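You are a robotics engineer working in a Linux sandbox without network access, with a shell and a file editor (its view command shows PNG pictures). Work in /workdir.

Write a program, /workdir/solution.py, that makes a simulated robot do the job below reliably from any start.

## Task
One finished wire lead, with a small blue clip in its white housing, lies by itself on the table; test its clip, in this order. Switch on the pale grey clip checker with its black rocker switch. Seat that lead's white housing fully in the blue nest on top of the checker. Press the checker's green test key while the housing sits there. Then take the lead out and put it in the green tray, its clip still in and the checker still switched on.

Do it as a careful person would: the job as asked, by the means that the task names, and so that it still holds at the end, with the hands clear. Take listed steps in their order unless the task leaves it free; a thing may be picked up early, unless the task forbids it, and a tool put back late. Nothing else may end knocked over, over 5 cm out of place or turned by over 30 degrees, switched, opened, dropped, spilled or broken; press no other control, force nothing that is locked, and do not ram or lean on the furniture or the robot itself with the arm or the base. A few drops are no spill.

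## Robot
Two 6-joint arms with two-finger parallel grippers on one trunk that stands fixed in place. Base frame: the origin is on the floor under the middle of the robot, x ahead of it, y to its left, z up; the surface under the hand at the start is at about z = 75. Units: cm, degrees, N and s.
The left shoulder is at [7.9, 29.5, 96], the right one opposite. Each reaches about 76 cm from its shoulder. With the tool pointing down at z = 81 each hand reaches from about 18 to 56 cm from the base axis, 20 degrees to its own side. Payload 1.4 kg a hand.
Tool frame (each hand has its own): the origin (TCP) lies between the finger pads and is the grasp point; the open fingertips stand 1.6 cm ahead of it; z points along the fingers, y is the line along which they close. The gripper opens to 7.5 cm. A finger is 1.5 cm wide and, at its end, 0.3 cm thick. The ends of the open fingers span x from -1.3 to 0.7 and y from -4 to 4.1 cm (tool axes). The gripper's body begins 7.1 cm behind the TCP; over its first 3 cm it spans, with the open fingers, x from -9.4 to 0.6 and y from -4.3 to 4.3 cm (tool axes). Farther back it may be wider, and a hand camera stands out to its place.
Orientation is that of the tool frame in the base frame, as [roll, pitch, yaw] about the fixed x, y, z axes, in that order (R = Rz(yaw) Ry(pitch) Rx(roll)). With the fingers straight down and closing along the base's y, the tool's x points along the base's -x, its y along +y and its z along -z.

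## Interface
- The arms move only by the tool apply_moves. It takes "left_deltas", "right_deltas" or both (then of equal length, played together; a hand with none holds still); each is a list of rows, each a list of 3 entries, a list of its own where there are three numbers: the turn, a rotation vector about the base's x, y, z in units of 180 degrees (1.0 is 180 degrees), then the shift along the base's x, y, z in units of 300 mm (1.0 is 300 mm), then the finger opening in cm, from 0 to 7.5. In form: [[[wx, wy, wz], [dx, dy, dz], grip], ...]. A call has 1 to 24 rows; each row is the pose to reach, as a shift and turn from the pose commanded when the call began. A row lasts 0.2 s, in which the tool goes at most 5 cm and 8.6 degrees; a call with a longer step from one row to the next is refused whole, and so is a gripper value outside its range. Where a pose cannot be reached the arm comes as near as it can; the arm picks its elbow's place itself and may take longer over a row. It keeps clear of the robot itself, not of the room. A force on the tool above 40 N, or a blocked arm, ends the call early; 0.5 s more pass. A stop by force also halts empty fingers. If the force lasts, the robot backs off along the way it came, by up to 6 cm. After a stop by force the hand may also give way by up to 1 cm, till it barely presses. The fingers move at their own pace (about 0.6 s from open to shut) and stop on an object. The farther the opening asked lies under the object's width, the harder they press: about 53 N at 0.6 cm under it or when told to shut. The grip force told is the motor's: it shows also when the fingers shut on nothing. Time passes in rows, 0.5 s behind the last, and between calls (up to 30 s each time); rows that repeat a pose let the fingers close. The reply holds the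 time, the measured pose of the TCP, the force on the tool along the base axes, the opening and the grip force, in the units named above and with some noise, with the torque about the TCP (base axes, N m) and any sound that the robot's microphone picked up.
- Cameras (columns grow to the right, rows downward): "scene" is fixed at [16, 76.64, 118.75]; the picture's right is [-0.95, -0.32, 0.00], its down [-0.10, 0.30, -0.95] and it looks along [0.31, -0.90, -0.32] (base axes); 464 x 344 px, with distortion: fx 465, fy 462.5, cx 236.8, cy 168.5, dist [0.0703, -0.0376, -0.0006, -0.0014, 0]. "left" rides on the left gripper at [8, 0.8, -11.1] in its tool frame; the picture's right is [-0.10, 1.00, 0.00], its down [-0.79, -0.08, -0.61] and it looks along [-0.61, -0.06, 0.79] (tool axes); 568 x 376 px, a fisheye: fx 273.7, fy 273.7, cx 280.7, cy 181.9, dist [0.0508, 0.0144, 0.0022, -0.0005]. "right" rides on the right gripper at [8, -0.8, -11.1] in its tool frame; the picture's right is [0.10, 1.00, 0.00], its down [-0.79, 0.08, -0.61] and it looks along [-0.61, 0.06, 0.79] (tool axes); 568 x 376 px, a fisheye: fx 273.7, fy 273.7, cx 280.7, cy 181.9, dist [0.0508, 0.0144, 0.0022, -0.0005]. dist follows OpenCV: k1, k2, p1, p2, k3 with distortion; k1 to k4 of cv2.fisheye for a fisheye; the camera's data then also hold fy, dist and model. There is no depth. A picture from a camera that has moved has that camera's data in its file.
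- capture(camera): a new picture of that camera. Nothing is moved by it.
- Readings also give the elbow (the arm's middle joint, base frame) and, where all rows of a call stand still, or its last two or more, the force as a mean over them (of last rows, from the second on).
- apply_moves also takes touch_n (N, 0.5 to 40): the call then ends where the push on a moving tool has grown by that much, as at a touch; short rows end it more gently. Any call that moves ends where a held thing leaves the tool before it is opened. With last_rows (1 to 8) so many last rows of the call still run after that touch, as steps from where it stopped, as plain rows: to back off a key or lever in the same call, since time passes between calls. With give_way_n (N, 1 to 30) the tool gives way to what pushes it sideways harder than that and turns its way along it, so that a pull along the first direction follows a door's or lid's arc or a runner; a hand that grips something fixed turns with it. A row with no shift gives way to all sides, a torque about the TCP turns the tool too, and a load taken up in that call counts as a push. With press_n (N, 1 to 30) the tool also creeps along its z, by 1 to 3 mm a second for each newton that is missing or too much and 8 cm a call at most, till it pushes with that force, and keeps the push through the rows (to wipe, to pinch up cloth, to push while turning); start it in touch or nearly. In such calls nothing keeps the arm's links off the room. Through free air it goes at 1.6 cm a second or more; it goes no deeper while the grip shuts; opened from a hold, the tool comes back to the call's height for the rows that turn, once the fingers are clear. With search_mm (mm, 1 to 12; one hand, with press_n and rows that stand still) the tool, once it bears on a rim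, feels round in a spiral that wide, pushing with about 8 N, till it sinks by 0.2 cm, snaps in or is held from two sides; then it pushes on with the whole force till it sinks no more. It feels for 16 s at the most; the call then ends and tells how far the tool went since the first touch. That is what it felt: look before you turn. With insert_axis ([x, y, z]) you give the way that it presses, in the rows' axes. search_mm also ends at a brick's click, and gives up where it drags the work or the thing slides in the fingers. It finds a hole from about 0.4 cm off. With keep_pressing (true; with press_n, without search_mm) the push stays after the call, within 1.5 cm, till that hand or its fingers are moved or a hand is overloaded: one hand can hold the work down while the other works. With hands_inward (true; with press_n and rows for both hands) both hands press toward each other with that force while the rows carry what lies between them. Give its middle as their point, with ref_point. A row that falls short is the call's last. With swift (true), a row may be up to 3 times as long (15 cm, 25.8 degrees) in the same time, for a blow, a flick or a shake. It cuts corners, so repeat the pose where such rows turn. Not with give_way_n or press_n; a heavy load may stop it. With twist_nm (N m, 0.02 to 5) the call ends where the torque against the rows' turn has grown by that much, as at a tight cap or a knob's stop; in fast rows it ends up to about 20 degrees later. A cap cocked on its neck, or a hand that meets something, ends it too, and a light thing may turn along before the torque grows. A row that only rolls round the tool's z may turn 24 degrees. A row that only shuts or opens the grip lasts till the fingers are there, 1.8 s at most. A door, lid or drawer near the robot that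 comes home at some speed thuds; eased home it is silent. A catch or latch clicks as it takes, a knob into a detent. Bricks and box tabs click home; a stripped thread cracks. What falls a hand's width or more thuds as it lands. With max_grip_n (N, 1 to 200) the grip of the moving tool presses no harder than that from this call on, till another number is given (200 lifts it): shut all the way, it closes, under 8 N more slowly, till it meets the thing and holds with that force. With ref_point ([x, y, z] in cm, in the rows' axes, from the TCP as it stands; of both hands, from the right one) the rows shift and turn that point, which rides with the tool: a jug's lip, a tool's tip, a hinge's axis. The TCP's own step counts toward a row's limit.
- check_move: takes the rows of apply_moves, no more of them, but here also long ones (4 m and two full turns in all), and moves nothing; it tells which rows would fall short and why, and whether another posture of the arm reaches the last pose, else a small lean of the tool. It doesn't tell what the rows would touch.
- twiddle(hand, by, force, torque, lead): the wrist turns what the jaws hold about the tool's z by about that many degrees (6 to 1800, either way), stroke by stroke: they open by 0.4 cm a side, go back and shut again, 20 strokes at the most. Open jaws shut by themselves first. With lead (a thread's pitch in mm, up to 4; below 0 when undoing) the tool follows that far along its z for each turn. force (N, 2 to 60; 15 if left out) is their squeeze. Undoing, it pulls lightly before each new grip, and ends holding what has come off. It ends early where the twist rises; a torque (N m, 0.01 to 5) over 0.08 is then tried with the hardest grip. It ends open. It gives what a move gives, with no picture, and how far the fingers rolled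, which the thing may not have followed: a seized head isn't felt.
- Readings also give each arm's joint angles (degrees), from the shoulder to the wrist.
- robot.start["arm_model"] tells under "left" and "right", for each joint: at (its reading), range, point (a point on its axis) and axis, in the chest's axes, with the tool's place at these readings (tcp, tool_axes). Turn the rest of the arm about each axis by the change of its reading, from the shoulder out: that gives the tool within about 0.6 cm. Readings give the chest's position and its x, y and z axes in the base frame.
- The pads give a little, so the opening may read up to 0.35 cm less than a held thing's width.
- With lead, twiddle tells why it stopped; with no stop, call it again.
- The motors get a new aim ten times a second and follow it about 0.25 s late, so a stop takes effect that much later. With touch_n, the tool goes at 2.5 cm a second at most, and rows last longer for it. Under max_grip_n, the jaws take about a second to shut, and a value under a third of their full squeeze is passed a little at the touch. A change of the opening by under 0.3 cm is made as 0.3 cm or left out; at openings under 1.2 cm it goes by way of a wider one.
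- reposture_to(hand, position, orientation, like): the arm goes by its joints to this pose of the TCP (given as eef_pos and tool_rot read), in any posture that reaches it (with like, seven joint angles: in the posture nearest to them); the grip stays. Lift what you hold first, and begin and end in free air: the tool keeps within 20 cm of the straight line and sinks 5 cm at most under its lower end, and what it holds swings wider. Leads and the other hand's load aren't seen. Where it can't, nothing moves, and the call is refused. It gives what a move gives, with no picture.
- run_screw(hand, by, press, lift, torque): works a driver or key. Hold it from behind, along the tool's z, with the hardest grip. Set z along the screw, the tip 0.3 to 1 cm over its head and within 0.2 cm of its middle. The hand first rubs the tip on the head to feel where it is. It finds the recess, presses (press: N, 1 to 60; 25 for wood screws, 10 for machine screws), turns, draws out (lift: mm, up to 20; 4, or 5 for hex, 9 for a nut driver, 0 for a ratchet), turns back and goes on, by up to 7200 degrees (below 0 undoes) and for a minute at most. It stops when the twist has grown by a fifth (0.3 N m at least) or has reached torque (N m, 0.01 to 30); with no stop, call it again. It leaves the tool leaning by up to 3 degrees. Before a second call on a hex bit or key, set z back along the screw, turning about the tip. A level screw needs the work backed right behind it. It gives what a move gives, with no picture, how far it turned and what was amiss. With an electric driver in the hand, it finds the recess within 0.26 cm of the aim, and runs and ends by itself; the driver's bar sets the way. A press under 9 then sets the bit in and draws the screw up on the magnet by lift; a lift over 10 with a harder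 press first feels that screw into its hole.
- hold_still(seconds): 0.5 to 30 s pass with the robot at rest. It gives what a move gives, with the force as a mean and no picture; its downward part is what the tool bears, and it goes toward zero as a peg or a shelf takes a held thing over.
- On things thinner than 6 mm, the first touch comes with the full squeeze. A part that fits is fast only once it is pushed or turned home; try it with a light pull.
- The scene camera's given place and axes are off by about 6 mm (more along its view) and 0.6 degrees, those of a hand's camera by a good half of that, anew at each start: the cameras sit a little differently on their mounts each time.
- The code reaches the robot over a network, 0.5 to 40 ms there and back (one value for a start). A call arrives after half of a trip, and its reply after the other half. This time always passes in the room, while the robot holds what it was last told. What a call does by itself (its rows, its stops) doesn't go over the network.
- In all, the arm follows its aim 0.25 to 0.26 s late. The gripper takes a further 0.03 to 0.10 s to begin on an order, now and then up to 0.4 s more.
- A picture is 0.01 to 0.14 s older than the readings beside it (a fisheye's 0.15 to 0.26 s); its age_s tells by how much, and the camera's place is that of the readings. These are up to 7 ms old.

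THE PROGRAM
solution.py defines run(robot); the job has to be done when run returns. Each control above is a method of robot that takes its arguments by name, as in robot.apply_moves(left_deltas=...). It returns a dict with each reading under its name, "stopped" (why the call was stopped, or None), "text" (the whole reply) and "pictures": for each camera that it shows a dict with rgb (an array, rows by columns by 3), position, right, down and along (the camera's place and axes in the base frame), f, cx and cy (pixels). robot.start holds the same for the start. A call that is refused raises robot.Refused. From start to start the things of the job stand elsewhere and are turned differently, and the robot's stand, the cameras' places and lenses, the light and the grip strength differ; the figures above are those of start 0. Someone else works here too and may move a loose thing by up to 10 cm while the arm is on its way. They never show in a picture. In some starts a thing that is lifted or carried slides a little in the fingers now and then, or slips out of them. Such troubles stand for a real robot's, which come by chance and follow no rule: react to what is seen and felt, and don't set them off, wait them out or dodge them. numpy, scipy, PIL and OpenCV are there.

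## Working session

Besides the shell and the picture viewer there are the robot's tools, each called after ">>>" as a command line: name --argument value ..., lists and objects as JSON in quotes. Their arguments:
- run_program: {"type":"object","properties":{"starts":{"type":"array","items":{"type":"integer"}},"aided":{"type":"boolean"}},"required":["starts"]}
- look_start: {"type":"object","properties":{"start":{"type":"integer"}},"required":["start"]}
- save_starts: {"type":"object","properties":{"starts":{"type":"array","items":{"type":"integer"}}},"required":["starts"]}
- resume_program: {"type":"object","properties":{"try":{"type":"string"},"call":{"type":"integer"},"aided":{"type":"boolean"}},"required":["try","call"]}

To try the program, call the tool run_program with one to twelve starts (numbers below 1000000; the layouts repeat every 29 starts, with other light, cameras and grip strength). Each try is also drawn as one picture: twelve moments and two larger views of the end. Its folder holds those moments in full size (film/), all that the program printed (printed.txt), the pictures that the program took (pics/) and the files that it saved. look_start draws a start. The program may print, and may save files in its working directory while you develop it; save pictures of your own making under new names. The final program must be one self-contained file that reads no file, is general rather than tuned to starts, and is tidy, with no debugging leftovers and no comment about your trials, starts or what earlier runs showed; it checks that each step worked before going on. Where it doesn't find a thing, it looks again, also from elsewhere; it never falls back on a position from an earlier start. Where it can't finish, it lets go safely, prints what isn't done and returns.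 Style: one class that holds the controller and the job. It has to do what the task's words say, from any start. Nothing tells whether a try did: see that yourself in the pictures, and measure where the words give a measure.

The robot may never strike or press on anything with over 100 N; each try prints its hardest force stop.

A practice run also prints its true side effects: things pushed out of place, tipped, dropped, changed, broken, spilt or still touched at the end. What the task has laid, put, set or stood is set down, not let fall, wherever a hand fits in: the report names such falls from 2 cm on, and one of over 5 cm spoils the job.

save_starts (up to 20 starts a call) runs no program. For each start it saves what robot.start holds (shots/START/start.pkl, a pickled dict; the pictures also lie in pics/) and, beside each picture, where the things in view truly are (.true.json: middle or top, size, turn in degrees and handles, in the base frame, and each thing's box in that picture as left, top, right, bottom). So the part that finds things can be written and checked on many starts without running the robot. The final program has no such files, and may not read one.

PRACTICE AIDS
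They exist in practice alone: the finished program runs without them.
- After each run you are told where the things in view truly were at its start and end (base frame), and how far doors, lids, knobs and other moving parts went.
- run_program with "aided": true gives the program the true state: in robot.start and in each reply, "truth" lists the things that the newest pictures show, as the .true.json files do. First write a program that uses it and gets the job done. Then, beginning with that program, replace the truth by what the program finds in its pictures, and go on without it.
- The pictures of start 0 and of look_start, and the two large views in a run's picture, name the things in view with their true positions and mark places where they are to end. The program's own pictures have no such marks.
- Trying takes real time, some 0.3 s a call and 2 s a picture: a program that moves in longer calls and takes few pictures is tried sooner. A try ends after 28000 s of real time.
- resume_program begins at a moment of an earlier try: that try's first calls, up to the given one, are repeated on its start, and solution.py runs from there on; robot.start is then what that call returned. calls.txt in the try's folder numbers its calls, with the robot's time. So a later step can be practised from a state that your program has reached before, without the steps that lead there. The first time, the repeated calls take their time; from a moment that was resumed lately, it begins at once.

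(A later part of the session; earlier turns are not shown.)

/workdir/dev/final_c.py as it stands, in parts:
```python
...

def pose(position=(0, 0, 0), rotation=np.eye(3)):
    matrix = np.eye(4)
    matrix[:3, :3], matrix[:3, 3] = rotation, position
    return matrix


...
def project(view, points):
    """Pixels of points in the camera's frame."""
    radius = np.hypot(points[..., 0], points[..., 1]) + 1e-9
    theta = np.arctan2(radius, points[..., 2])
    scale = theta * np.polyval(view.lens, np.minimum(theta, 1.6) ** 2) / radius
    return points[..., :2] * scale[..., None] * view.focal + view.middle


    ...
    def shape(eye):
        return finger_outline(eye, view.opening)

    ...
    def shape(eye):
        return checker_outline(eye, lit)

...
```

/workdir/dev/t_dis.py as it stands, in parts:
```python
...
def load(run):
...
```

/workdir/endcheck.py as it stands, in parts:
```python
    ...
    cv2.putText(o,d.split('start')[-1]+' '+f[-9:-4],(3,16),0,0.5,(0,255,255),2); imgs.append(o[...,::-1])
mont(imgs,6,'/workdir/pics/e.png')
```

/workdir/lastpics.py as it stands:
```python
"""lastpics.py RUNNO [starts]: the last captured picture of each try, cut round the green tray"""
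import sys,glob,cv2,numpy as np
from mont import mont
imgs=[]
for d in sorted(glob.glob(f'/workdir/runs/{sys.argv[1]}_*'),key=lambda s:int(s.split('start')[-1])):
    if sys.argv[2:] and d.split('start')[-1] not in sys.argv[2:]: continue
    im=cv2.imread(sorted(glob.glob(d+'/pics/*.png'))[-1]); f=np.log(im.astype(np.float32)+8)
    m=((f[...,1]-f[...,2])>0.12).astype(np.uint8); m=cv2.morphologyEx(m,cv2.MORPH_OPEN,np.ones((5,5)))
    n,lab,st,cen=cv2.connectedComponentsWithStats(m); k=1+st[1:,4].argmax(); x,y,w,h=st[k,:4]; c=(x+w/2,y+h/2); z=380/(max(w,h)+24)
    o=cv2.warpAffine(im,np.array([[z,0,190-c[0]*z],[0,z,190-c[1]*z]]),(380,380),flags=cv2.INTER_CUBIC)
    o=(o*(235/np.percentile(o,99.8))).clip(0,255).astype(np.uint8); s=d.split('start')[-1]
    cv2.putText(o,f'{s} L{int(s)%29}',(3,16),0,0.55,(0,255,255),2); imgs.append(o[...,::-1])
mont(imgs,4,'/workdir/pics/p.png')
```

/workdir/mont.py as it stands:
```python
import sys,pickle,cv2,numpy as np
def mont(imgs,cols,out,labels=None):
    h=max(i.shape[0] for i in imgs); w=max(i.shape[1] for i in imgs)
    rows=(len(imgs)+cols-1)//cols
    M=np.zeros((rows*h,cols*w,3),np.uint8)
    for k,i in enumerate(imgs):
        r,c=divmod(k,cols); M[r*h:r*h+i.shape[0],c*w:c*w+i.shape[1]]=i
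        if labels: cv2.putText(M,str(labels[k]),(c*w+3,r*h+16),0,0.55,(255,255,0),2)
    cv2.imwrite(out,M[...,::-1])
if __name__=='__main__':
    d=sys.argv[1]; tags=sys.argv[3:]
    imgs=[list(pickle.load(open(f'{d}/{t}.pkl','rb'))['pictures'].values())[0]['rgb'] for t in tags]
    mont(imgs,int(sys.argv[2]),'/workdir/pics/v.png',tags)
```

>>> run_program --starts '[509324,648409,404021,486064,396029,247660,584561,934108,480968,305478,980442,33624]'

```text
start 509324: the program ran to its end; ended at 267 s after 142 calls; force stops 0; side effects: none; picture: runs/033_start509324/film.png
truly, at the start (base frame, cm): checker power switch middle [63.8, 5.3, 79.1], turned to -12.0 degrees (shut -12.0, open 12.0); finished wire lead middle [44.2, -3.0, 75.4], turned -90.0 degrees; checker nest top [67.7, 4.7, 79.4], turned -90.0 degrees; checker test key middle [63.8, 1.5, 79.4], slid to -0.0 (shut 0.0, open 0.3); pass tray middle [55.9, 19.9, 76.3], turned 132.0 degrees; rework tray middle [55.3, -2.7, 76.3], turned -90.0 degrees; parts scale tare button middle [53.9, -26.4, 76.9], slid to -0.0 (shut 0.0, open 0.2); parts scale middle [62.5, -20.9, 75.9], turned -90.0 degrees; flexible wire lead middle [62.5, 35.9, 78.3], turned 122.0 degrees
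truly, at the end (base frame, cm): checker power switch middle [63.8, 5.3, 79.1], turned to 12.0 degrees (shut -12.0, open 12.0); finished wire lead middle [52.4, 25.7, 75.8], turned -156.0 degrees; checker nest top [67.7, 4.7, 79.4], turned -90.0 degrees; checker test key middle [63.8, 1.5, 79.4], slid to -0.0 (shut 0.0, open 0.3); pass tray middle [55.6, 19.9, 76.3], turned 132.0 degrees; parts scale tare button middle [53.9, -26.4, 76.9], slid to -0.0 (shut 0.0, open 0.2); flexible wire lead middle [62.5, 35.9, 78.3], turned 122.0 degrees; banded lead hank middle [66.1, 39.2, 76.9], turned -90.0 degrees; parts scale middle [62.5, -20.9, 75.9], turned -90.0 degrees; flexible wire lead middle [59.1, 48.6, 75.4], turned 80.0 degrees; flexible wire lead middle [65.1, 36.0, 77.5], turned 135.0 degrees; rework tray middle [55.3, -2.7, 76.3], turned -90.0 degrees
truly, parts that move: checker power switch turns from -12 (shut) to 12 (open) degrees: -12 at the start, -12 to 12 on the way, 12 at the end; checker test key slides from 0 (shut) to 3 (open) mm: -0 at the start, -0 to 3 on the way, -0 at the end; parts scale tare button slides from 0 (shut) to 2 (open) mm: -0 at the start, -0 to -0 on the way, -0 at the end

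start 648409: the program ran to its end; ended at 262 s after 137 calls; force stops 0; side effects: none; picture: runs/033_start648409/film.png
truly, at the start (base frame, cm): checker power switch middle [63.8, 0.3, 79.1], turned to -12.0 degrees (shut -12.0, open 12.0); finished wire lead middle [44.2, -8.0, 75.4], turned -90.0 degrees; checker nest top [67.7, -0.3, 79.4], turned -90.0 degrees; checker test key middle [63.8, -3.5, 79.4], slid to -0.0 (shut 0.0, open 0.3); pass tray middle [53.8, 16.5, 76.3], turned 39.0 degrees; rework tray middle [55.3, -7.7, 76.3], turned -90.0 degrees; flexible wire lead middle [62.5, 30.9, 78.3], turned 122.0 degrees; parts scale tare button middle [53.9, -31.4, 76.9], slid to -0.0 (shut 0.0, open 0.2); banded lead hank middle [66.1, 34.2, 76.9], turned -90.0 degrees; flexible wire lead middle [65.1, 31.0, 77.5], turned 135.0 degrees
truly, at the end (base frame, cm): checker power switch middle [63.8, 0.3, 79.1], turned to 12.0 degrees (shut -12.0, open 12.0); finished wire lead middle [57.7, 21.6, 75.8], turned 137.0 degrees; checker nest top [67.7, -0.3, 79.4], turned -90.0 degrees; checker test key middle [63.8, -3.5, 79.4], slid to -0.0 (shut 0.0, open 0.3); pass tray middle [53.8, 16.5, 76.3], turned 39.0 degrees; parts scale tare button middle [53.9, -31.4, 76.9], slid to -0.0 (shut 0.0, open 0.2); flexible wire lead middle [62.5, 30.9, 78.3], turned 122.0 degrees; banded lead hank middle [66.1, 34.2, 76.9], turned -90.0 degrees; flexible wire lead middle [59.1, 43.6, 75.4], turned 80.0 degrees; parts scale middle [62.5, -25.9, 75.9], turned -90.0 degrees; flexible wire lead middle [65.1, 31.0, 77.5], turned 135.0 degrees; rework tray middle [55.3, -7.7, 76.3], turned -90.0 degrees; retainer clip middle [62.4, 48.2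, 75.2], turned 170.0 degrees; retainer clip middle [63.8, 47.3, 76.0], turned 62.0 degrees; retainer clip middle [63.3, 48.7, 76.2], turned -78.0 degrees; retainer clip middle [62.5, 50.4, 76.2], turned 101.0 degrees
truly, parts that move: checker power switch turns from -12 (shut) to 12 (open) degrees: -12 at the start, -12 to 12 on the way, 12 at the end; checker test key slides from 0 (shut) to 3 (open) mm: -0 at the start, -0 to 3 on the way, -0 at the end; parts scale tare button slides from 0 (shut) to 2 (open) mm: -0 at the start, -0 to -0 on the way, -0 at the end

start 404021: the program ran to its end; ended at 263 s after 127 calls; force stops 0; side effects: none; picture: runs/033_start404021/film.png
truly, at the start (base frame, cm): checker power switch middle [58.8, 5.3, 79.1], turned to -12.0 degrees (shut -12.0, open 12.0); finished wire lead middle [39.2, -3.0, 75.4], turned -90.0 degrees; checker nest top [62.7, 4.7, 79.4], turned -90.0 degrees; checker test key middle [58.8, 1.5, 79.4], slid to -0.0 (shut 0.0, open 0.3); pass tray middle [58.6, 16.9, 76.3], turned -24.0 degrees; rework tray middle [50.3, -2.7, 76.3], turned -90.0 degrees; parts scale tare button middle [48.9, -26.4, 76.9], slid to -0.0 (shut 0.0, open 0.2); parts scale middle [57.5, -20.9, 75.9], turned -90.0 degrees; clip checker middle [61.5, 1.5, 77.8], turned -90.0 degrees; flexible wire lead middle [57.5, 36.0, 78.3], turned 122.0 degrees; flexible wire lead middle [60.1, 36.0, 77.5], turned 135.0 degrees; banded lead hank middle [61.1, 39.2, 76.9], turned -90.0 degrees
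truly, at the end (base frame, cm): checker power switch middle [58.8, 5.3, 79.1], turned to 12.0 degrees (shut -12.0, open 12.0); finished wire lead middle [53.0, 21.0, 75.9], turned -132.0 degrees; checker nest top [62.7, 4.7, 79.4], turned -90.0 degrees; checker test key middle [58.8, 1.5, 79.4], slid to -0.0 (shut 0.0, open 0.3); pass tray middle [58.2, 17.1, 76.3], turned -24.0 degrees; parts scale tare button middle [48.9, -26.4, 76.9], slid to -0.0 (shut 0.0, open 0.2); flexible wire lead middle [57.5, 36.0, 78.3], turned 122.0 degrees; banded lead hank middle [61.1, 39.2, 76.9], turned -90.0 degrees; flexible wire lead middle [60.1, 36.0, 77.5], turned 135.0 degrees; flexible wire lead middle [54.1, 48.6, 75.4], turned 80.0 degrees; parts scale middle [57.5, -20.9, 75.9], turned -90.0 degrees; retainer clip middle [57.4, 53.2, 75.2], turned 170.0 degrees; retainer clip middle [58.8, 52.4, 76.0], turned 62.0 degrees; retainer clip middle [58.3, 53.7, 76.2], turned -78.0 degrees; retainer clip middle [58.9, 52.2, 75.4], turned -26.0 degrees; retainer clip middle [59.3, 52.8, 76.4], turned -26.0 degrees
truly, parts that move: checker power switch turns from -12 (shut) to 12 (open) degrees: -12 at the start, -12 to 12 on the way, 12 at the end; checker test key slides from 0 (shut) to 3 (open) mm: -0 at the start, -0 to 3 on the way, -0 at the end; parts scale tare button slides from 0 (shut) to 2 (open) mm: -0 at the start, -0 to -0 on the way, -0 at the end

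start 486064: the program ran to its end; ended at 315 s after 155 calls; force stops 0; side effects: none; picture: runs/033_start486064/film.png
truly, at the start (base frame, cm): checker power switch middle [63.8, 0.3, 79.1], turned to -12.0 degrees (shut -12.0, open 12.0); finished wire lead middle [44.2, -8.0, 75.4], turned -90.0 degrees; checker nest top [67.7, -0.3, 79.4], turned -90.0 degrees; checker test key middle [63.8, -3.5, 79.4], slid to -0.0 (shut 0.0, open 0.3); pass tray middle [59.3, 13.6, 76.3], turned -154.0 degrees; rework tray middle [55.3, -7.7, 76.3], turned -90.0 degrees; flexible wire lead middle [62.5, 31.0, 78.3], turned 122.0 degrees; parts scale tare button middle [53.9, -31.4, 76.9], slid to -0.0 (shut 0.0, open 0.2); clip checker middle [66.5, -3.5, 77.8], turned -90.0 degrees; flexible wire lead middle [65.1, 31.0, 77.5], turned 135.0 degrees
truly, at the end (base frame, cm): checker power switch middle [63.8, 0.3, 79.1], turned to 12.0 degrees (shut -12.0, open 12.0); finished wire lead middle [53.1, 11.8, 76.0], turned 117.0 degrees; checker nest top [67.7, -0.3, 79.4], turned -90.0 degrees; checker test key middle [63.8, -3.5, 79.4], slid to -0.0 (shut 0.0, open 0.3); pass tray middle [59.0, 13.6, 76.3], turned -154.0 degrees; parts scale tare button middle [53.9, -31.4, 76.9], slid to -0.0 (shut 0.0, open 0.2); flexible wire lead middle [62.5, 31.0, 78.3], turned 122.0 degrees; flexible wire lead middle [59.1, 43.7, 75.4], turned 80.0 degrees; banded lead hank middle [66.1, 34.2, 76.9], turned -90.0 degrees; parts scale middle [62.5, -25.9, 75.9], turned -90.0 degrees; rework tray middle [55.3, -7.7, 76.3], turned -90.0 degrees; flexible wire lead middle [65.1, 31.0, 77.5], turned 135.0 degrees; retainer clip middle [62.4, 48.2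, 75.2], turned 170.0 degrees
truly, parts that move: checker power switch turns from -12 (shut) to 12 (open) degrees: -12 at the start, -12 to 12 on the way, 12 at the end; checker test key slides from 0 (shut) to 3 (open) mm: -0 at the start, -0 to 3 on the way, -0 at the end; parts scale tare button slides from 0 (shut) to 2 (open) mm: -0 at the start, -0 to -0 on the way, -0 at the end

start 396029: the program ran to its end; ended at 314 s after 170 calls; force stops 0; side effects: none; picture: runs/033_start396029/film.png
truly, at the start (base frame, cm): checker power switch middle [63.8, 0.3, 79.1], turned to -12.0 degrees (shut -12.0, open 12.0); finished wire lead middle [44.2, -8.0, 75.4], turned -90.0 degrees; checker nest top [67.7, -0.3, 79.4], turned -90.0 degrees; checker test key middle [63.8, -3.5, 79.4], slid to -0.0 (shut 0.0, open 0.3); pass tray middle [56.6, 15.0, 76.3], turned 127.0 degrees; rework tray middle [55.3, -7.7, 76.3], turned -90.0 degrees; parts scale tare button middle [53.9, -31.4, 76.9], slid to -0.0 (shut 0.0, open 0.2); parts scale middle [62.5, -25.9, 75.9], turned -90.0 degrees; flexible wire lead middle [62.5, 30.9, 78.3], turned 122.0 degrees; clip checker middle [66.5, -3.5, 77.8], turned -90.0 degrees; banded lead hank middle [66.1, 34.2, 76.9], turned -90.0 degrees; flexible wire lead middle [65.1, 31.0, 77.5], turned 135.0 degrees
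truly, at the end (base frame, cm): checker power switch middle [63.7, 0.2, 79.1], turned to 12.0 degrees (shut -12.0, open 12.0); finished wire lead middle [53.3, 20.8, 76.1], turned 35.0 degrees; checker nest top [67.6, -0.3, 79.4], turned -90.0 degrees; checker test key middle [63.7, -3.5, 79.4], slid to -0.0 (shut 0.0, open 0.3); pass tray middle [56.3, 15.3, 76.3], turned 127.0 degrees; parts scale tare button middle [53.9, -31.4, 76.9], slid to -0.0 (shut 0.0, open 0.2); flexible wire lead middle [62.5, 30.9, 78.3], turned 122.0 degrees; flexible wire lead middle [59.1, 43.6, 75.4], turned 80.0 degrees; banded lead hank middle [66.1, 34.2, 76.9], turned -90.0 degrees; parts scale middle [62.5, -25.9, 75.9], turned -90.0 degrees; rework tray middle [55.3, -7.7, 76.3], turned -90.0 degrees; flexible wire lead middle [65.1, 31.0, 77.5], turned 135.0 degrees
truly, parts that move: checker power switch turns from -12 (shut) to 12 (open) degrees: -12 at the start, -12 to 12 on the way, 12 at the end; checker test key slides from 0 (shut) to 3 (open) mm: -0 at the start, -0 to 3 on the way, -0 at the end; parts scale tare button slides from 0 (shut) to 2 (open) mm: -0 at the start, -0 to -0 on the way, -0 at the end

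start 247660: the program ran to its end; ended at 318 s after 153 calls; force stops 0; side effects: none; picture: runs/033_start247660/film.png
truly, at the start (base frame, cm): checker power switch middle [58.8, 5.3, 79.1], turned to -12.0 degrees (shut -12.0, open 12.0); finished wire lead middle [39.2, -3.0, 75.4], turned -90.0 degrees; checker nest top [62.7, 4.7, 79.4], turned -90.0 degrees; checker test key middle [58.8, 1.5, 79.4], slid to -0.0 (shut 0.0, open 0.3); pass tray middle [63.0, 17.2, 76.4], turned 17.0 degrees; parts scale tare button middle [48.9, -26.4, 76.9], slid to -0.0 (shut 0.0, open 0.2); rework tray middle [50.3, -2.7, 76.3], turned -90.0 degrees; parts scale middle [57.5, -20.9, 75.9], turned -90.0 degrees; clip checker middle [61.5, 1.5, 77.8], turned -90.0 degrees; flexible wire lead middle [57.5, 36.0, 78.3], turned 122.0 degrees; flexible wire lead middle [60.1, 36.0, 77.5], turned 135.0 degrees; banded lead hank middle [61.1, 39.2, 76.9], turned -90.0 degrees
truly, at the end (base frame, cm): checker power switch middle [58.8, 5.3, 79.1], turned to 12.0 degrees (shut -12.0, open 12.0); finished wire lead middle [57.0, 16.5, 76.0], turned 108.0 degrees; checker nest top [62.7, 4.7, 79.4], turned -90.0 degrees; checker test key middle [58.8, 1.5, 79.4], slid to -0.0 (shut 0.0, open 0.3); pass tray middle [62.9, 17.2, 76.4], turned 17.0 degrees; parts scale tare button middle [48.9, -26.4, 76.9], slid to -0.0 (shut 0.0, open 0.2); flexible wire lead middle [57.5, 36.0, 78.3], turned 122.0 degrees; banded lead hank middle [61.1, 39.2, 76.9], turned -90.0 degrees; flexible wire lead middle [60.1, 36.0, 77.5], turned 135.0 degrees; flexible wire lead middle [54.1, 48.6, 75.4], turned 80.0 degrees; parts scale middle [57.5, -20.9, 75.9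], turned -90.0 degrees; retainer clip middle [57.4, 53.2, 75.2], turned 170.0 degrees; retainer clip middle [58.8, 52.4, 76.0], turned 62.0 degrees; retainer clip middle [58.3, 53.7, 76.2], turned -78.0 degrees; retainer clip middle [58.9, 52.2, 75.4], turned -26.0 degrees; retainer clip middle [59.3, 52.8, 76.4], turned -26.0 degrees
truly, parts that move: checker power switch turns from -12 (shut) to 12 (open) degrees: -12 at the start, -12 to 12 on the way, 12 at the end; checker test key slides from 0 (shut) to 3 (open) mm: -0 at the start, -0 to 3 on the way, -0 at the end; parts scale tare button slides from 0 (shut) to 2 (open) mm: -0 at the start, -0 to -0 on the way, -0 at the end

start 584561: the program ran to its end; ended at 254 s after 123 calls; force stops 0; side effects: none; picture: runs/033_start584561/film.png
truly, at the start (base frame, cm): checker power switch middle [58.8, 5.3, 79.1], turned to -12.0 degrees (shut -12.0, open 12.0); finished wire lead middle [39.2, -3.0, 75.4], turned -90.0 degrees; checker nest top [62.7, 4.7, 79.4], turned -90.0 degrees; checker test key middle [58.8, 1.5, 79.4], slid to -0.0 (shut 0.0, open 0.3); pass tray middle [49.8, 17.6, 76.3], turned -168.0 degrees; parts scale tare button middle [48.9, -26.4, 76.9], slid to -0.0 (shut 0.0, open 0.2); rework tray middle [50.3, -2.7, 76.3], turned -90.0 degrees; parts scale middle [57.5, -20.9, 75.9], turned -90.0 degrees; clip checker middle [61.5, 1.5, 77.8], turned -90.0 degrees; flexible wire lead middle [57.5, 36.0, 78.3], turned 122.0 degrees; flexible wire lead middle [60.1, 36.0, 77.5], turned 135.0 degrees; banded lead hank middle [61.1, 39.2, 76.9], turned -90.0 degrees
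truly, at the end (base frame, cm): checker power switch middle [58.8, 5.3, 79.1], turned to 12.0 degrees (shut -12.0, open 12.0); finished wire lead middle [43.5, 15.3, 75.9], turned -69.0 degrees; checker nest top [62.7, 4.7, 79.4], turned -90.0 degrees; checker test key middle [58.8, 1.5, 79.4], slid to -0.0 (shut 0.0, open 0.3); pass tray middle [49.8, 17.6, 76.3], turned -168.0 degrees; parts scale tare button middle [48.9, -26.4, 76.9], slid to -0.0 (shut 0.0, open 0.2); flexible wire lead middle [57.5, 36.0, 78.3], turned 122.0 degrees; parts scale middle [57.5, -20.9, 75.9], turned -90.0 degrees; banded lead hank middle [61.1, 39.2, 76.9], turned -90.0 degrees; flexible wire lead middle [54.1, 48.6, 75.4], turned 80.0 degrees; flexible wire lead middle [60.1, 36.0, 77.5], turned 135.0 degrees; rework tray middle [50.3, -2.7, 76.3], turned -90.0 degrees; retainer clip middle [57.4, 53.2, 75.2], turned 170.0 degrees; retainer clip middle [58.8, 52.4, 76.0], turned 62.0 degrees; retainer clip middle [58.3, 53.7, 76.2], turned -78.0 degrees; retainer clip middle [59.3, 52.8, 76.4], turned -26.0 degrees
truly, parts that move: checker power switch turns from -12 (shut) to 12 (open) degrees: -12 at the start, -12 to 12 on the way, 12 at the end; checker test key slides from 0 (shut) to 3 (open) mm: -0 at the start, -0 to 3 on the way, -0 at the end; parts scale tare button slides from 0 (shut) to 2 (open) mm: -0 at the start, -0 to -0 on the way, -0 at the end

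start 934108: the program ran to its end; ended at 268 s after 145 calls; force stops 0; side effects: none; picture: runs/033_start934108/film.png
truly, at the start (base frame, cm): checker power switch middle [63.8, 5.3, 79.1], turned to -12.0 degrees (shut -12.0, open 12.0); finished wire lead middle [44.2, -3.0, 75.4], turned -90.0 degrees; checker nest top [67.7, 4.7, 79.4], turned -90.0 degrees; checker test key middle [63.8, 1.5, 79.4], slid to -0.0 (shut 0.0, open 0.3); pass tray middle [56.6, 20.7, 76.3], turned -179.0 degrees; rework tray middle [55.3, -2.7, 76.3], turned -90.0 degrees; parts scale tare button middle [53.9, -26.4, 76.9], slid to -0.0 (shut 0.0, open 0.2); clip checker middle [66.5, 1.5, 77.8], turned -90.0 degrees
truly, at the end (base frame, cm): checker power switch middle [63.8, 5.3, 79.1], turned to 12.0 degrees (shut -12.0, open 12.0); finished wire lead middle [49.8, 22.3, 75.8], turned -110.0 degrees; checker nest top [67.7, 4.7, 79.4], turned -90.0 degrees; checker test key middle [63.8, 1.5, 79.4], slid to -0.0 (shut 0.0, open 0.3); pass tray middle [56.0, 20.8, 76.3], turned -178.0 degrees; parts scale tare button middle [53.9, -26.4, 76.9], slid to -0.0 (shut 0.0, open 0.2); flexible wire lead middle [62.5, 36.0, 78.3], turned 122.0 degrees; banded lead hank middle [66.1, 39.2, 76.9], turned -90.0 degrees; flexible wire lead middle [59.1, 48.7, 75.4], turned 80.0 degrees; flexible wire lead middle [65.1, 36.0, 77.5], turned 135.0 degrees; parts scale middle [62.5, -20.9, 75.9], turned -90.0 degrees
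truly, parts that move: checker power switch turns from -12 (shut) to 12 (open) degrees: -12 at the start, -12 to 12 on the way, 12 at the end; checker test key slides from 0 (shut) to 3 (open) mm: -0 at the start, -0 to 3 on the way, -0 at the end; parts scale tare button slides from 0 (shut) to 2 (open) mm: -0 at the start, -0 to -0 on the way, -0 at the end

start 480968: the program ran to its end; ended at 321 s after 165 calls; force stops 0; side effects: none; picture: runs/033_start480968/film.png
truly, at the start (base frame, cm): checker power switch middle [63.8, -4.7, 79.1], turned to -12.0 degrees (shut -12.0, open 12.0); finished wire lead middle [44.2, -13.0, 75.4], turned -90.0 degrees; checker nest top [67.7, -5.3, 79.4], turned -90.0 degrees; checker test key middle [63.8, -8.5, 79.4], slid to -0.0 (shut 0.0, open 0.3); pass tray middle [67.6, 10.5, 76.4], turned -66.0 degrees; rework tray middle [55.3, -12.7, 76.3], turned -90.0 degrees; parts scale tare button middle [53.9, -36.4, 76.9], slid to -0.0 (shut 0.0, open 0.2); parts scale middle [62.5, -30.9, 75.9], turned -90.0 degrees; flexible wire lead middle [62.5, 25.9, 78.3], turned 122.0 degrees; clip checker middle [66.5, -8.5, 77.8], turned -90.0 degrees; banded lead hank middle [66.1, 29.2, 76.9], turned -90.0 degrees; flexible wire lead middle [65.1, 26.0, 77.5], turned 135.0 degrees; flexible wire lead middle [59.1, 38.6, 75.4], turned 80.0 degrees
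truly, at the end (base frame, cm): checker power switch middle [63.8, -4.7, 79.1], turned to 12.0 degrees (shut -12.0, open 12.0); finished wire lead middle [65.9, 16.4, 76.1], turned 20.0 degrees; checker nest top [67.7, -5.3, 79.4], turned -90.0 degrees; checker test key middle [63.8, -8.5, 79.4], slid to -0.0 (shut 0.0, open 0.3); pass tray middle [67.7, 10.5, 76.4], turned -67.0 degrees; parts scale tare button middle [53.9, -36.4, 76.9], slid to -0.0 (shut 0.0, open 0.2); flexible wire lead middle [59.1, 38.6, 75.4], turned 80.0 degrees; rework tray middle [55.3, -12.7, 76.3], turned -90.0 degrees; flexible wire lead middle [62.5, 25.9, 78.3], turned 122.0 degrees; banded lead hank middle [66.1, 29.2, 76.9], turned -90.0 degrees; parts scale middle [62.5, -30.9, 75.9], turned -90.0 degrees; flexible wire lead middle [65.1, 26.0, 77.5], turned 135.0 degrees; retainer clip middle [62.4, 43.2, 75.2], turned 170.0 degrees; retainer clip middle [62.5, 45.4, 76.2], turned 101.0 degrees; retainer clip middle [63.3, 43.7, 76.2], turned -78.0 degrees; retainer clip middle [62.5, 45.0, 75.6], turned 127.0 degrees
truly, parts that move: checker power switch turns from -12 (shut) to 12 (open) degrees: -12 at the start, -12 to 12 on the way, 12 at the end; checker test key slides from 0 (shut) to 3 (open) mm: -0 at the start, -0 to 3 on the way, -0 at the end; parts scale tare button slides from 0 (shut) to 2 (open) mm: -0 at the start, -0 to -0 on the way, -0 at the end

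start 305478: the program ran to its end; ended at 285 s after 141 calls; force stops 0; side effects: none; picture: runs/033_start305478/film.png
truly, at the start (base frame, cm): checker power switch middle [58.8, -4.7, 79.1], turned to -12.0 degrees (shut -12.0, open 12.0); finished wire lead middle [39.2, -13.0, 75.4], turned -90.0 degrees; checker nest top [62.7, -5.3, 79.4], turned -90.0 degrees; checker test key middle [58.8, -8.5, 79.4], slid to -0.0 (shut 0.0, open 0.3); pass tray middle [63.5, 7.2, 76.4], turned -167.0 degrees; rework tray middle [50.3, -12.7, 76.3], turned -90.0 degrees; parts scale tare button middle [48.9, -36.4, 76.9], slid to -0.0 (shut 0.0, open 0.2); parts scale middle [57.5, -30.9, 75.9], turned -90.0 degrees; clip checker middle [61.5, -8.5, 77.8], turned -90.0 degrees; flexible wire lead middle [57.5, 26.0, 78.3], turned 122.0 degrees; flexible wire lead middle [60.1, 26.0, 77.5], turned 135.0 degrees; banded lead hank middle [61.1, 29.2, 76.9], turned -90.0 degrees; flexible wire lead middle [67.8, -6.2, 75.4], turned -178.0 degrees; flexible wire lead middle [69.1, -6.8, 75.5], turned 179.0 degrees
truly, at the end (base frame, cm): checker power switch middle [58.8, -4.7, 79.1], turned to 12.0 degrees (shut -12.0, open 12.0); finished wire lead middle [57.6, 7.0, 75.9], turned 103.0 degrees; checker nest top [62.7, -5.3, 79.4], turned -90.0 degrees; checker test key middle [58.8, -8.5, 79.4], slid to -0.0 (shut 0.0, open 0.3); pass tray middle [63.6, 7.2, 76.4], turned -167.0 degrees; parts scale tare button middle [48.9, -36.4, 76.9], slid to -0.0 (shut 0.0, open 0.2); flexible wire lead middle [54.1, 38.6, 75.4], turned 80.0 degrees; flexible wire lead middle [57.5, 26.0, 78.3], turned 122.0 degrees; banded lead hank middle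 [61.1, 29.2, 76.9], turned -90.0 degrees; parts scale middle [57.5, -30.9, 75.9], turned -90.0 degrees; rework tray middle [50.3, -12.7, 76.3], turned -90.0 degrees; flexible wire lead middle [60.1, 26.0, 77.5], turned 135.0 degrees; retainer clip middle [57.4, 43.2, 75.2], turned 170.0 degrees; retainer clip middle [57.5, 45.4, 76.2], turned 101.0 degrees; retainer clip middle [58.3, 43.7, 76.2], turned -78.0 degrees; retainer clip middle [58.8, 42.4, 76.0], turned 62.0 degrees
truly, parts that move: checker power switch turns from -12 (shut) to 12 (open) degrees: -12 at the start, -12 to 12 on the way, 12 at the end; checker test key slides from 0 (shut) to 3 (open) mm: -0 at the start, -0 to 3 on the way, -0 at the end; parts scale tare button slides from 0 (shut) to 2 (open) mm: -0 at the start, -0 to -0 on the way, -0 at the end

start 980442: the program ran to its end; ended at 279 s after 148 calls; force stops 0; side effects: none; picture: runs/033_start980442/film.png
truly, at the start (base frame, cm): checker power switch middle [63.8, 0.3, 79.1], turned to -12.0 degrees (shut -12.0, open 12.0); finished wire lead middle [44.2, -8.0, 75.4], turned -90.0 degrees; checker nest top [67.7, -0.3, 79.4], turned -90.0 degrees; checker test key middle [63.8, -3.5, 79.4], slid to -0.0 (shut 0.0, open 0.3); pass tray middle [48.0, 17.0, 76.3], turned 32.0 degrees; rework tray middle [55.3, -7.7, 76.3], turned -90.0 degrees; parts scale tare button middle [53.9, -31.4, 76.9], slid to -0.0 (shut 0.0, open 0.2); flexible wire lead middle [62.5, 30.9, 78.3], turned 122.0 degrees; parts scale middle [62.5, -25.9, 75.9], turned -90.0 degrees; banded lead hank middle [66.1, 34.2, 76.9], turned -90.0 degrees; flexible wire lead middle [65.1, 31.0, 77.5], turned 135.0 degrees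; clip checker middle [66.5, -3.5, 77.8], turned -90.0 degrees
truly, at the end (base frame, cm): checker power switch middle [63.8, 0.3, 79.1], turned to 12.0 degrees (shut -12.0, open 12.0); finished wire lead middle [42.9, 12.4, 75.8], turned -50.0 degrees; checker nest top [67.7, -0.3, 79.4], turned -90.0 degrees; checker test key middle [63.8, -3.5, 79.4], slid to -0.0 (shut 0.0, open 0.3); pass tray middle [48.0, 17.0, 76.3], turned 32.0 degrees; parts scale tare button middle [53.9, -31.4, 76.9], slid to -0.0 (shut 0.0, open 0.2); flexible wire lead middle [62.5, 30.9, 78.3], turned 122.0 degrees; flexible wire lead middle [59.1, 43.6, 75.4], turned 80.0 degrees; banded lead hank middle [66.1, 34.2, 76.9], turned -90.0 degrees; parts scale middle [62.5, -25.9, 75.9], turned -90.0 degrees; flexible wire lead middle [65.1, 31.0, 77.5], turned 135.0 degrees; rework tray middle [55.3, -7.7, 76.3], turned -90.0 degrees; retainer clip middle [63.3, 48.7, 76.2], turned -78.0 degrees; retainer clip middle [62.5, 50.4, 76.2], turned 101.0 degrees
truly, parts that move: checker power switch turns from -12 (shut) to 12 (open) degrees: -12 at the start, -12 to 12 on the way, 12 at the end; checker test key slides from 0 (shut) to 3 (open) mm: -0 at the start, -0 to 3 on the way, -0 at the end; parts scale tare button slides from 0 (shut) to 2 (open) mm: -0 at the start, -0 to -0 on the way, -0 at the end

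start 33624: the program ran to its end; ended at 256 s after 131 calls; force stops 0; side effects: none; picture: runs/033_start33624/film.png
truly, at the start (base frame, cm): checker power switch middle [58.8, -4.7, 79.1], turned to -12.0 degrees (shut -12.0, open 12.0); finished wire lead middle [39.2, -13.0, 75.4], turned -90.0 degrees; checker nest top [62.7, -5.3, 79.4], turned -90.0 degrees; checker test key middle [58.8, -8.5, 79.4], slid to -0.0 (shut 0.0, open 0.3); pass tray middle [45.8, 6.0, 76.3], turned 165.0 degrees; rework tray middle [50.3, -12.7, 76.3], turned -90.0 degrees; parts scale tare button middle [48.9, -36.4, 76.9], slid to -0.0 (shut 0.0, open 0.2); clip checker middle [61.5, -8.5, 77.8], turned -90.0 degrees; parts scale middle [57.5, -30.9, 75.9], turned -90.0 degrees; flexible wire lead middle [57.5, 26.0, 78.3], turned 122.0 degrees; flexible wire lead middle [60.1, 26.0, 77.5], turned 135.0 degrees; banded lead hank middle [61.1, 29.2, 76.9], turned -90.0 degrees; flexible wire lead middle [67.8, -6.2, 75.4], turned -178.0 degrees
truly, at the end (base frame, cm): checker power switch middle [58.8, -4.7, 79.1], turned to 12.0 degrees (shut -12.0, open 12.0); finished wire lead middle [40.2, 9.5, 75.8], turned -125.0 degrees; checker nest top [62.7, -5.3, 79.4], turned -90.0 degrees; checker test key middle [58.8, -8.5, 79.4], slid to -0.0 (shut 0.0, open 0.3); pass tray middle [45.6, 6.1, 76.3], turned 166.0 degrees; parts scale tare button middle [48.9, -36.4, 76.9], slid to -0.0 (shut 0.0, open 0.2); flexible wire lead middle [54.1, 38.6, 75.4], turned 80.0 degrees; flexible wire lead middle [57.5, 26.0, 78.3], turned 122.0 degrees; banded lead hank middle [61.1, 29.2, 76.9], turned -90.0 degrees; parts scale middle [57.5, -30.9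, 75.9], turned -90.0 degrees; rework tray middle [50.3, -12.7, 76.3], turned -90.0 degrees; flexible wire lead middle [60.1, 26.0, 77.5], turned 135.0 degrees; retainer clip middle [57.4, 43.2, 75.2], turned 170.0 degrees; retainer clip middle [57.5, 45.4, 76.2], turned 101.0 degrees; retainer clip middle [58.3, 43.7, 76.2], turned -78.0 degrees; retainer clip middle [58.8, 42.4, 76.0], turned 62.0 degrees
truly, parts that move: checker power switch turns from -12 (shut) to 12 (open) degrees: -12 at the start, -12 to 12 on the way, 12 at the end; checker test key slides from 0 (shut) to 3 (open) mm: -0 at the start, -0 to 3 on the way, -0 at the end; parts scale tare button slides from 0 (shut) to 2 (open) mm: -0 at the start, -0 to -0 on the way, -0 at the end
```

```bash
cd /workdir && python3 lastpics.py 033 && python3 - <<'EOF'
import sys,glob,cv2,numpy as np,json
sys.path.insert(0,'/workdir')
from mont import mont
import solution as S
from types import SimpleNamespace
imgs=[];held=[]
nest={509324:(67.7,4.7),648409:(67.7,-.3),404021:(62.7,4.7),486064:(67.7,-.3),396029:(67.7,-.3),247660:(62.7,4.7),584561:(62.7,4.7),934108:(67.7,4.7),480968:(67.7,-5.3),305478:(62.7,-5.3),980442:(67.7,-.3),33624:(62.7,-5.3)}
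for d in sorted(glob.glob('runs/033_*'),key=lambda s:int(s.split('start')[-1])):
    s=int(d.split('start')[-1]); files=sorted(glob.glob(d+'/pics/*.png'))[3:]
    near=[]
    for f in files:
        p=json.load(open(f[:-3]+'json')); v=np.r_[nest[s],80]-p['position']
        if np.linalg.norm(v)<26 and v@p['along']>0.8*np.linalg.norm(v): near.append((f,p,v))
    f,p,v=near[-3]   # the sighting before the fingers come back for the housing
    c=np.array([p['right'],p['down'],p['along']])@(v+(-1.5,-2.2,0))
    px=S.project(SimpleNamespace(lens=np.r_[p['dist'][::-1],1],focal=np.array([p['f'],p['fy']]),middle=np.array([p['cx'],p['cy']])),c)
    z=1.9; o=cv2.warpAffine(cv2.imread(f),np.array([[z,0,190-px[0]*z],[0,z,130-px[1]*z]]),(380,260),flags=cv2.INTER_CUBIC)
    cv2.putText(o,f'{s} {f.split("/")[-1][:3]}',(3,16),0,0.55,(0,255,255),2); imgs.append(o[...,::-1])
    o=cv2.resize(cv2.imread(files[-2])[125:200,245:317],(126,131),interpolation=cv2.INTER_CUBIC); o=((o/255.)**0.6*255).astype(np.uint8); held.append(o[...,::-1])
mont(imgs,4,'pics/v.png'); mont(held,12,'pics/e.png')
a,b=cv2.imread('pics/v.png'),cv2.imread('pics/e.png'); cv2.imwrite('pics/v2.png',np.vstack([a,cv2.resize(b,(a.shape[1],131))]))
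EOF
cat runs/033_*/printed.txt | wc -c; cmp solution.py dev/final_c.py && cmp solution.py runs/033_start33624/solution.py && echo same
```

```text
0
same
```

View /workdir/pics/v2.png

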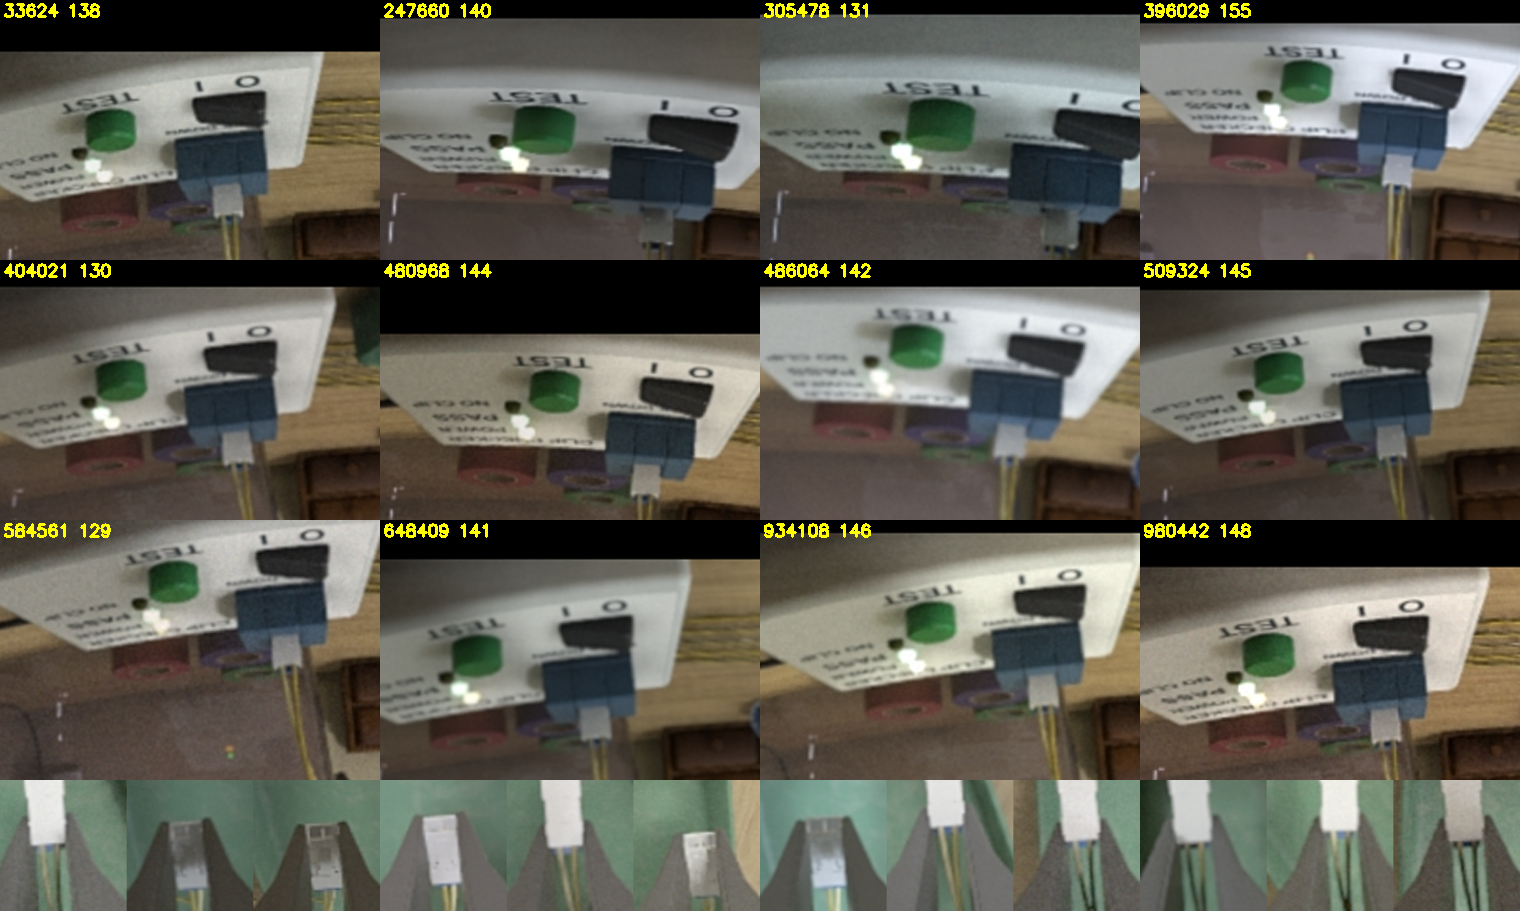

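View /workdir/pics/p.png

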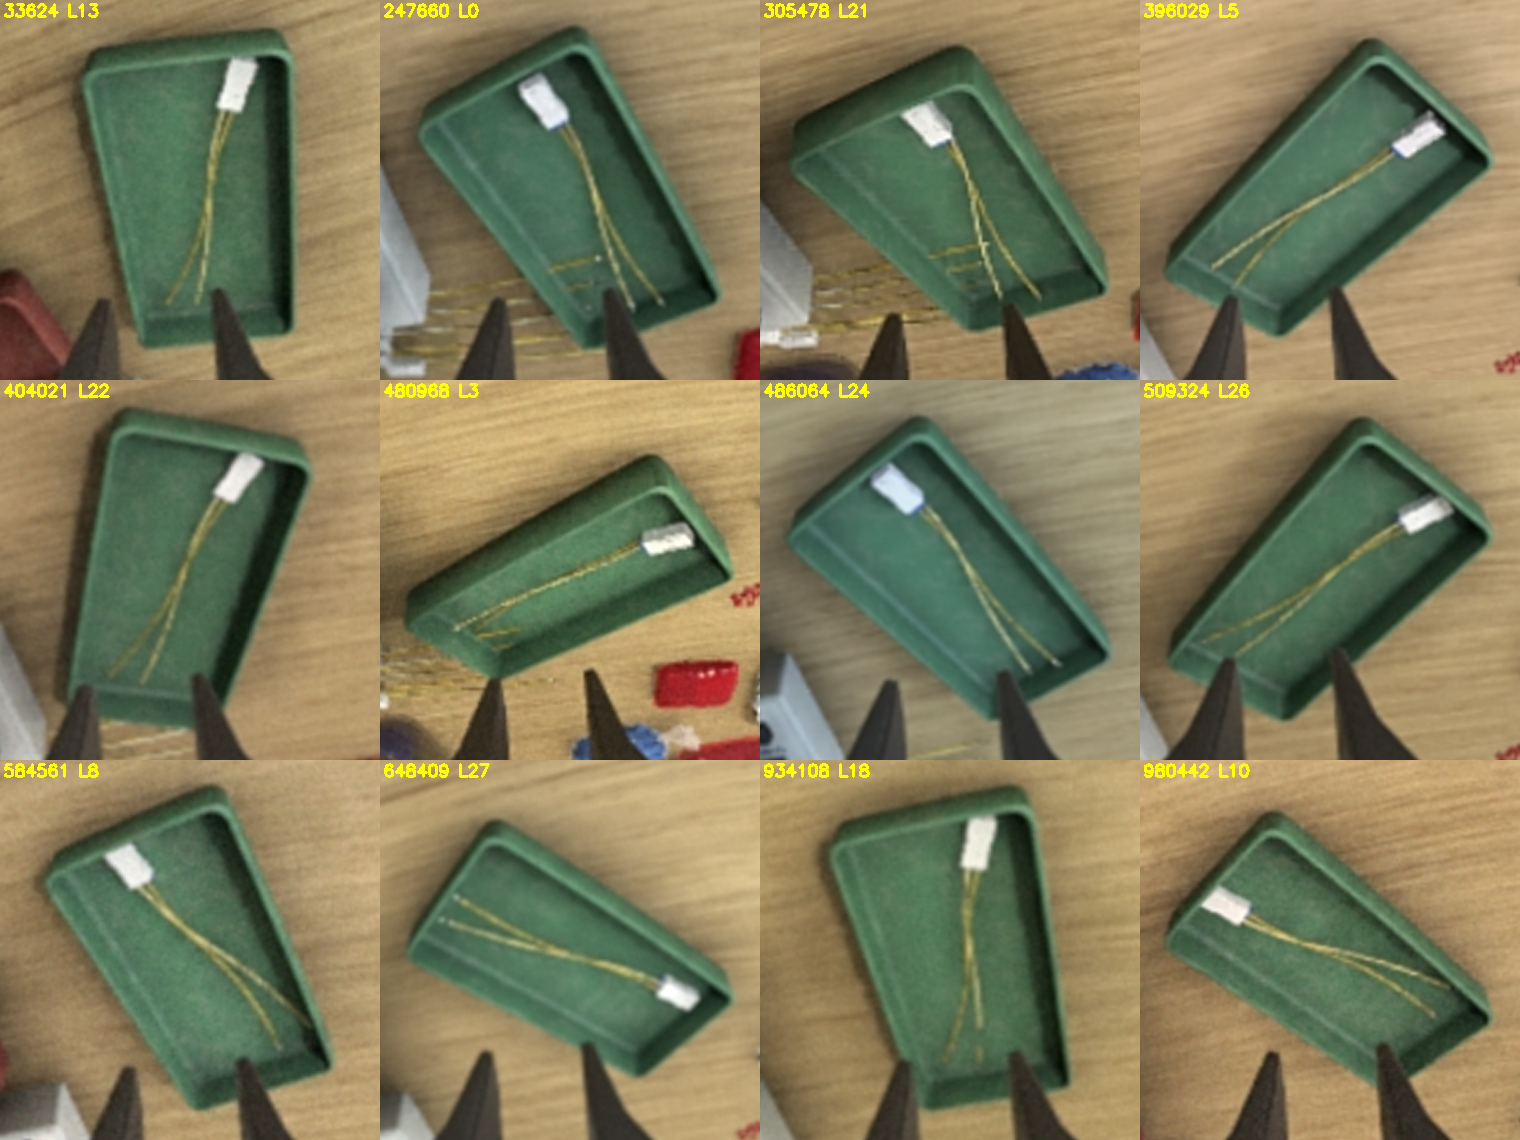

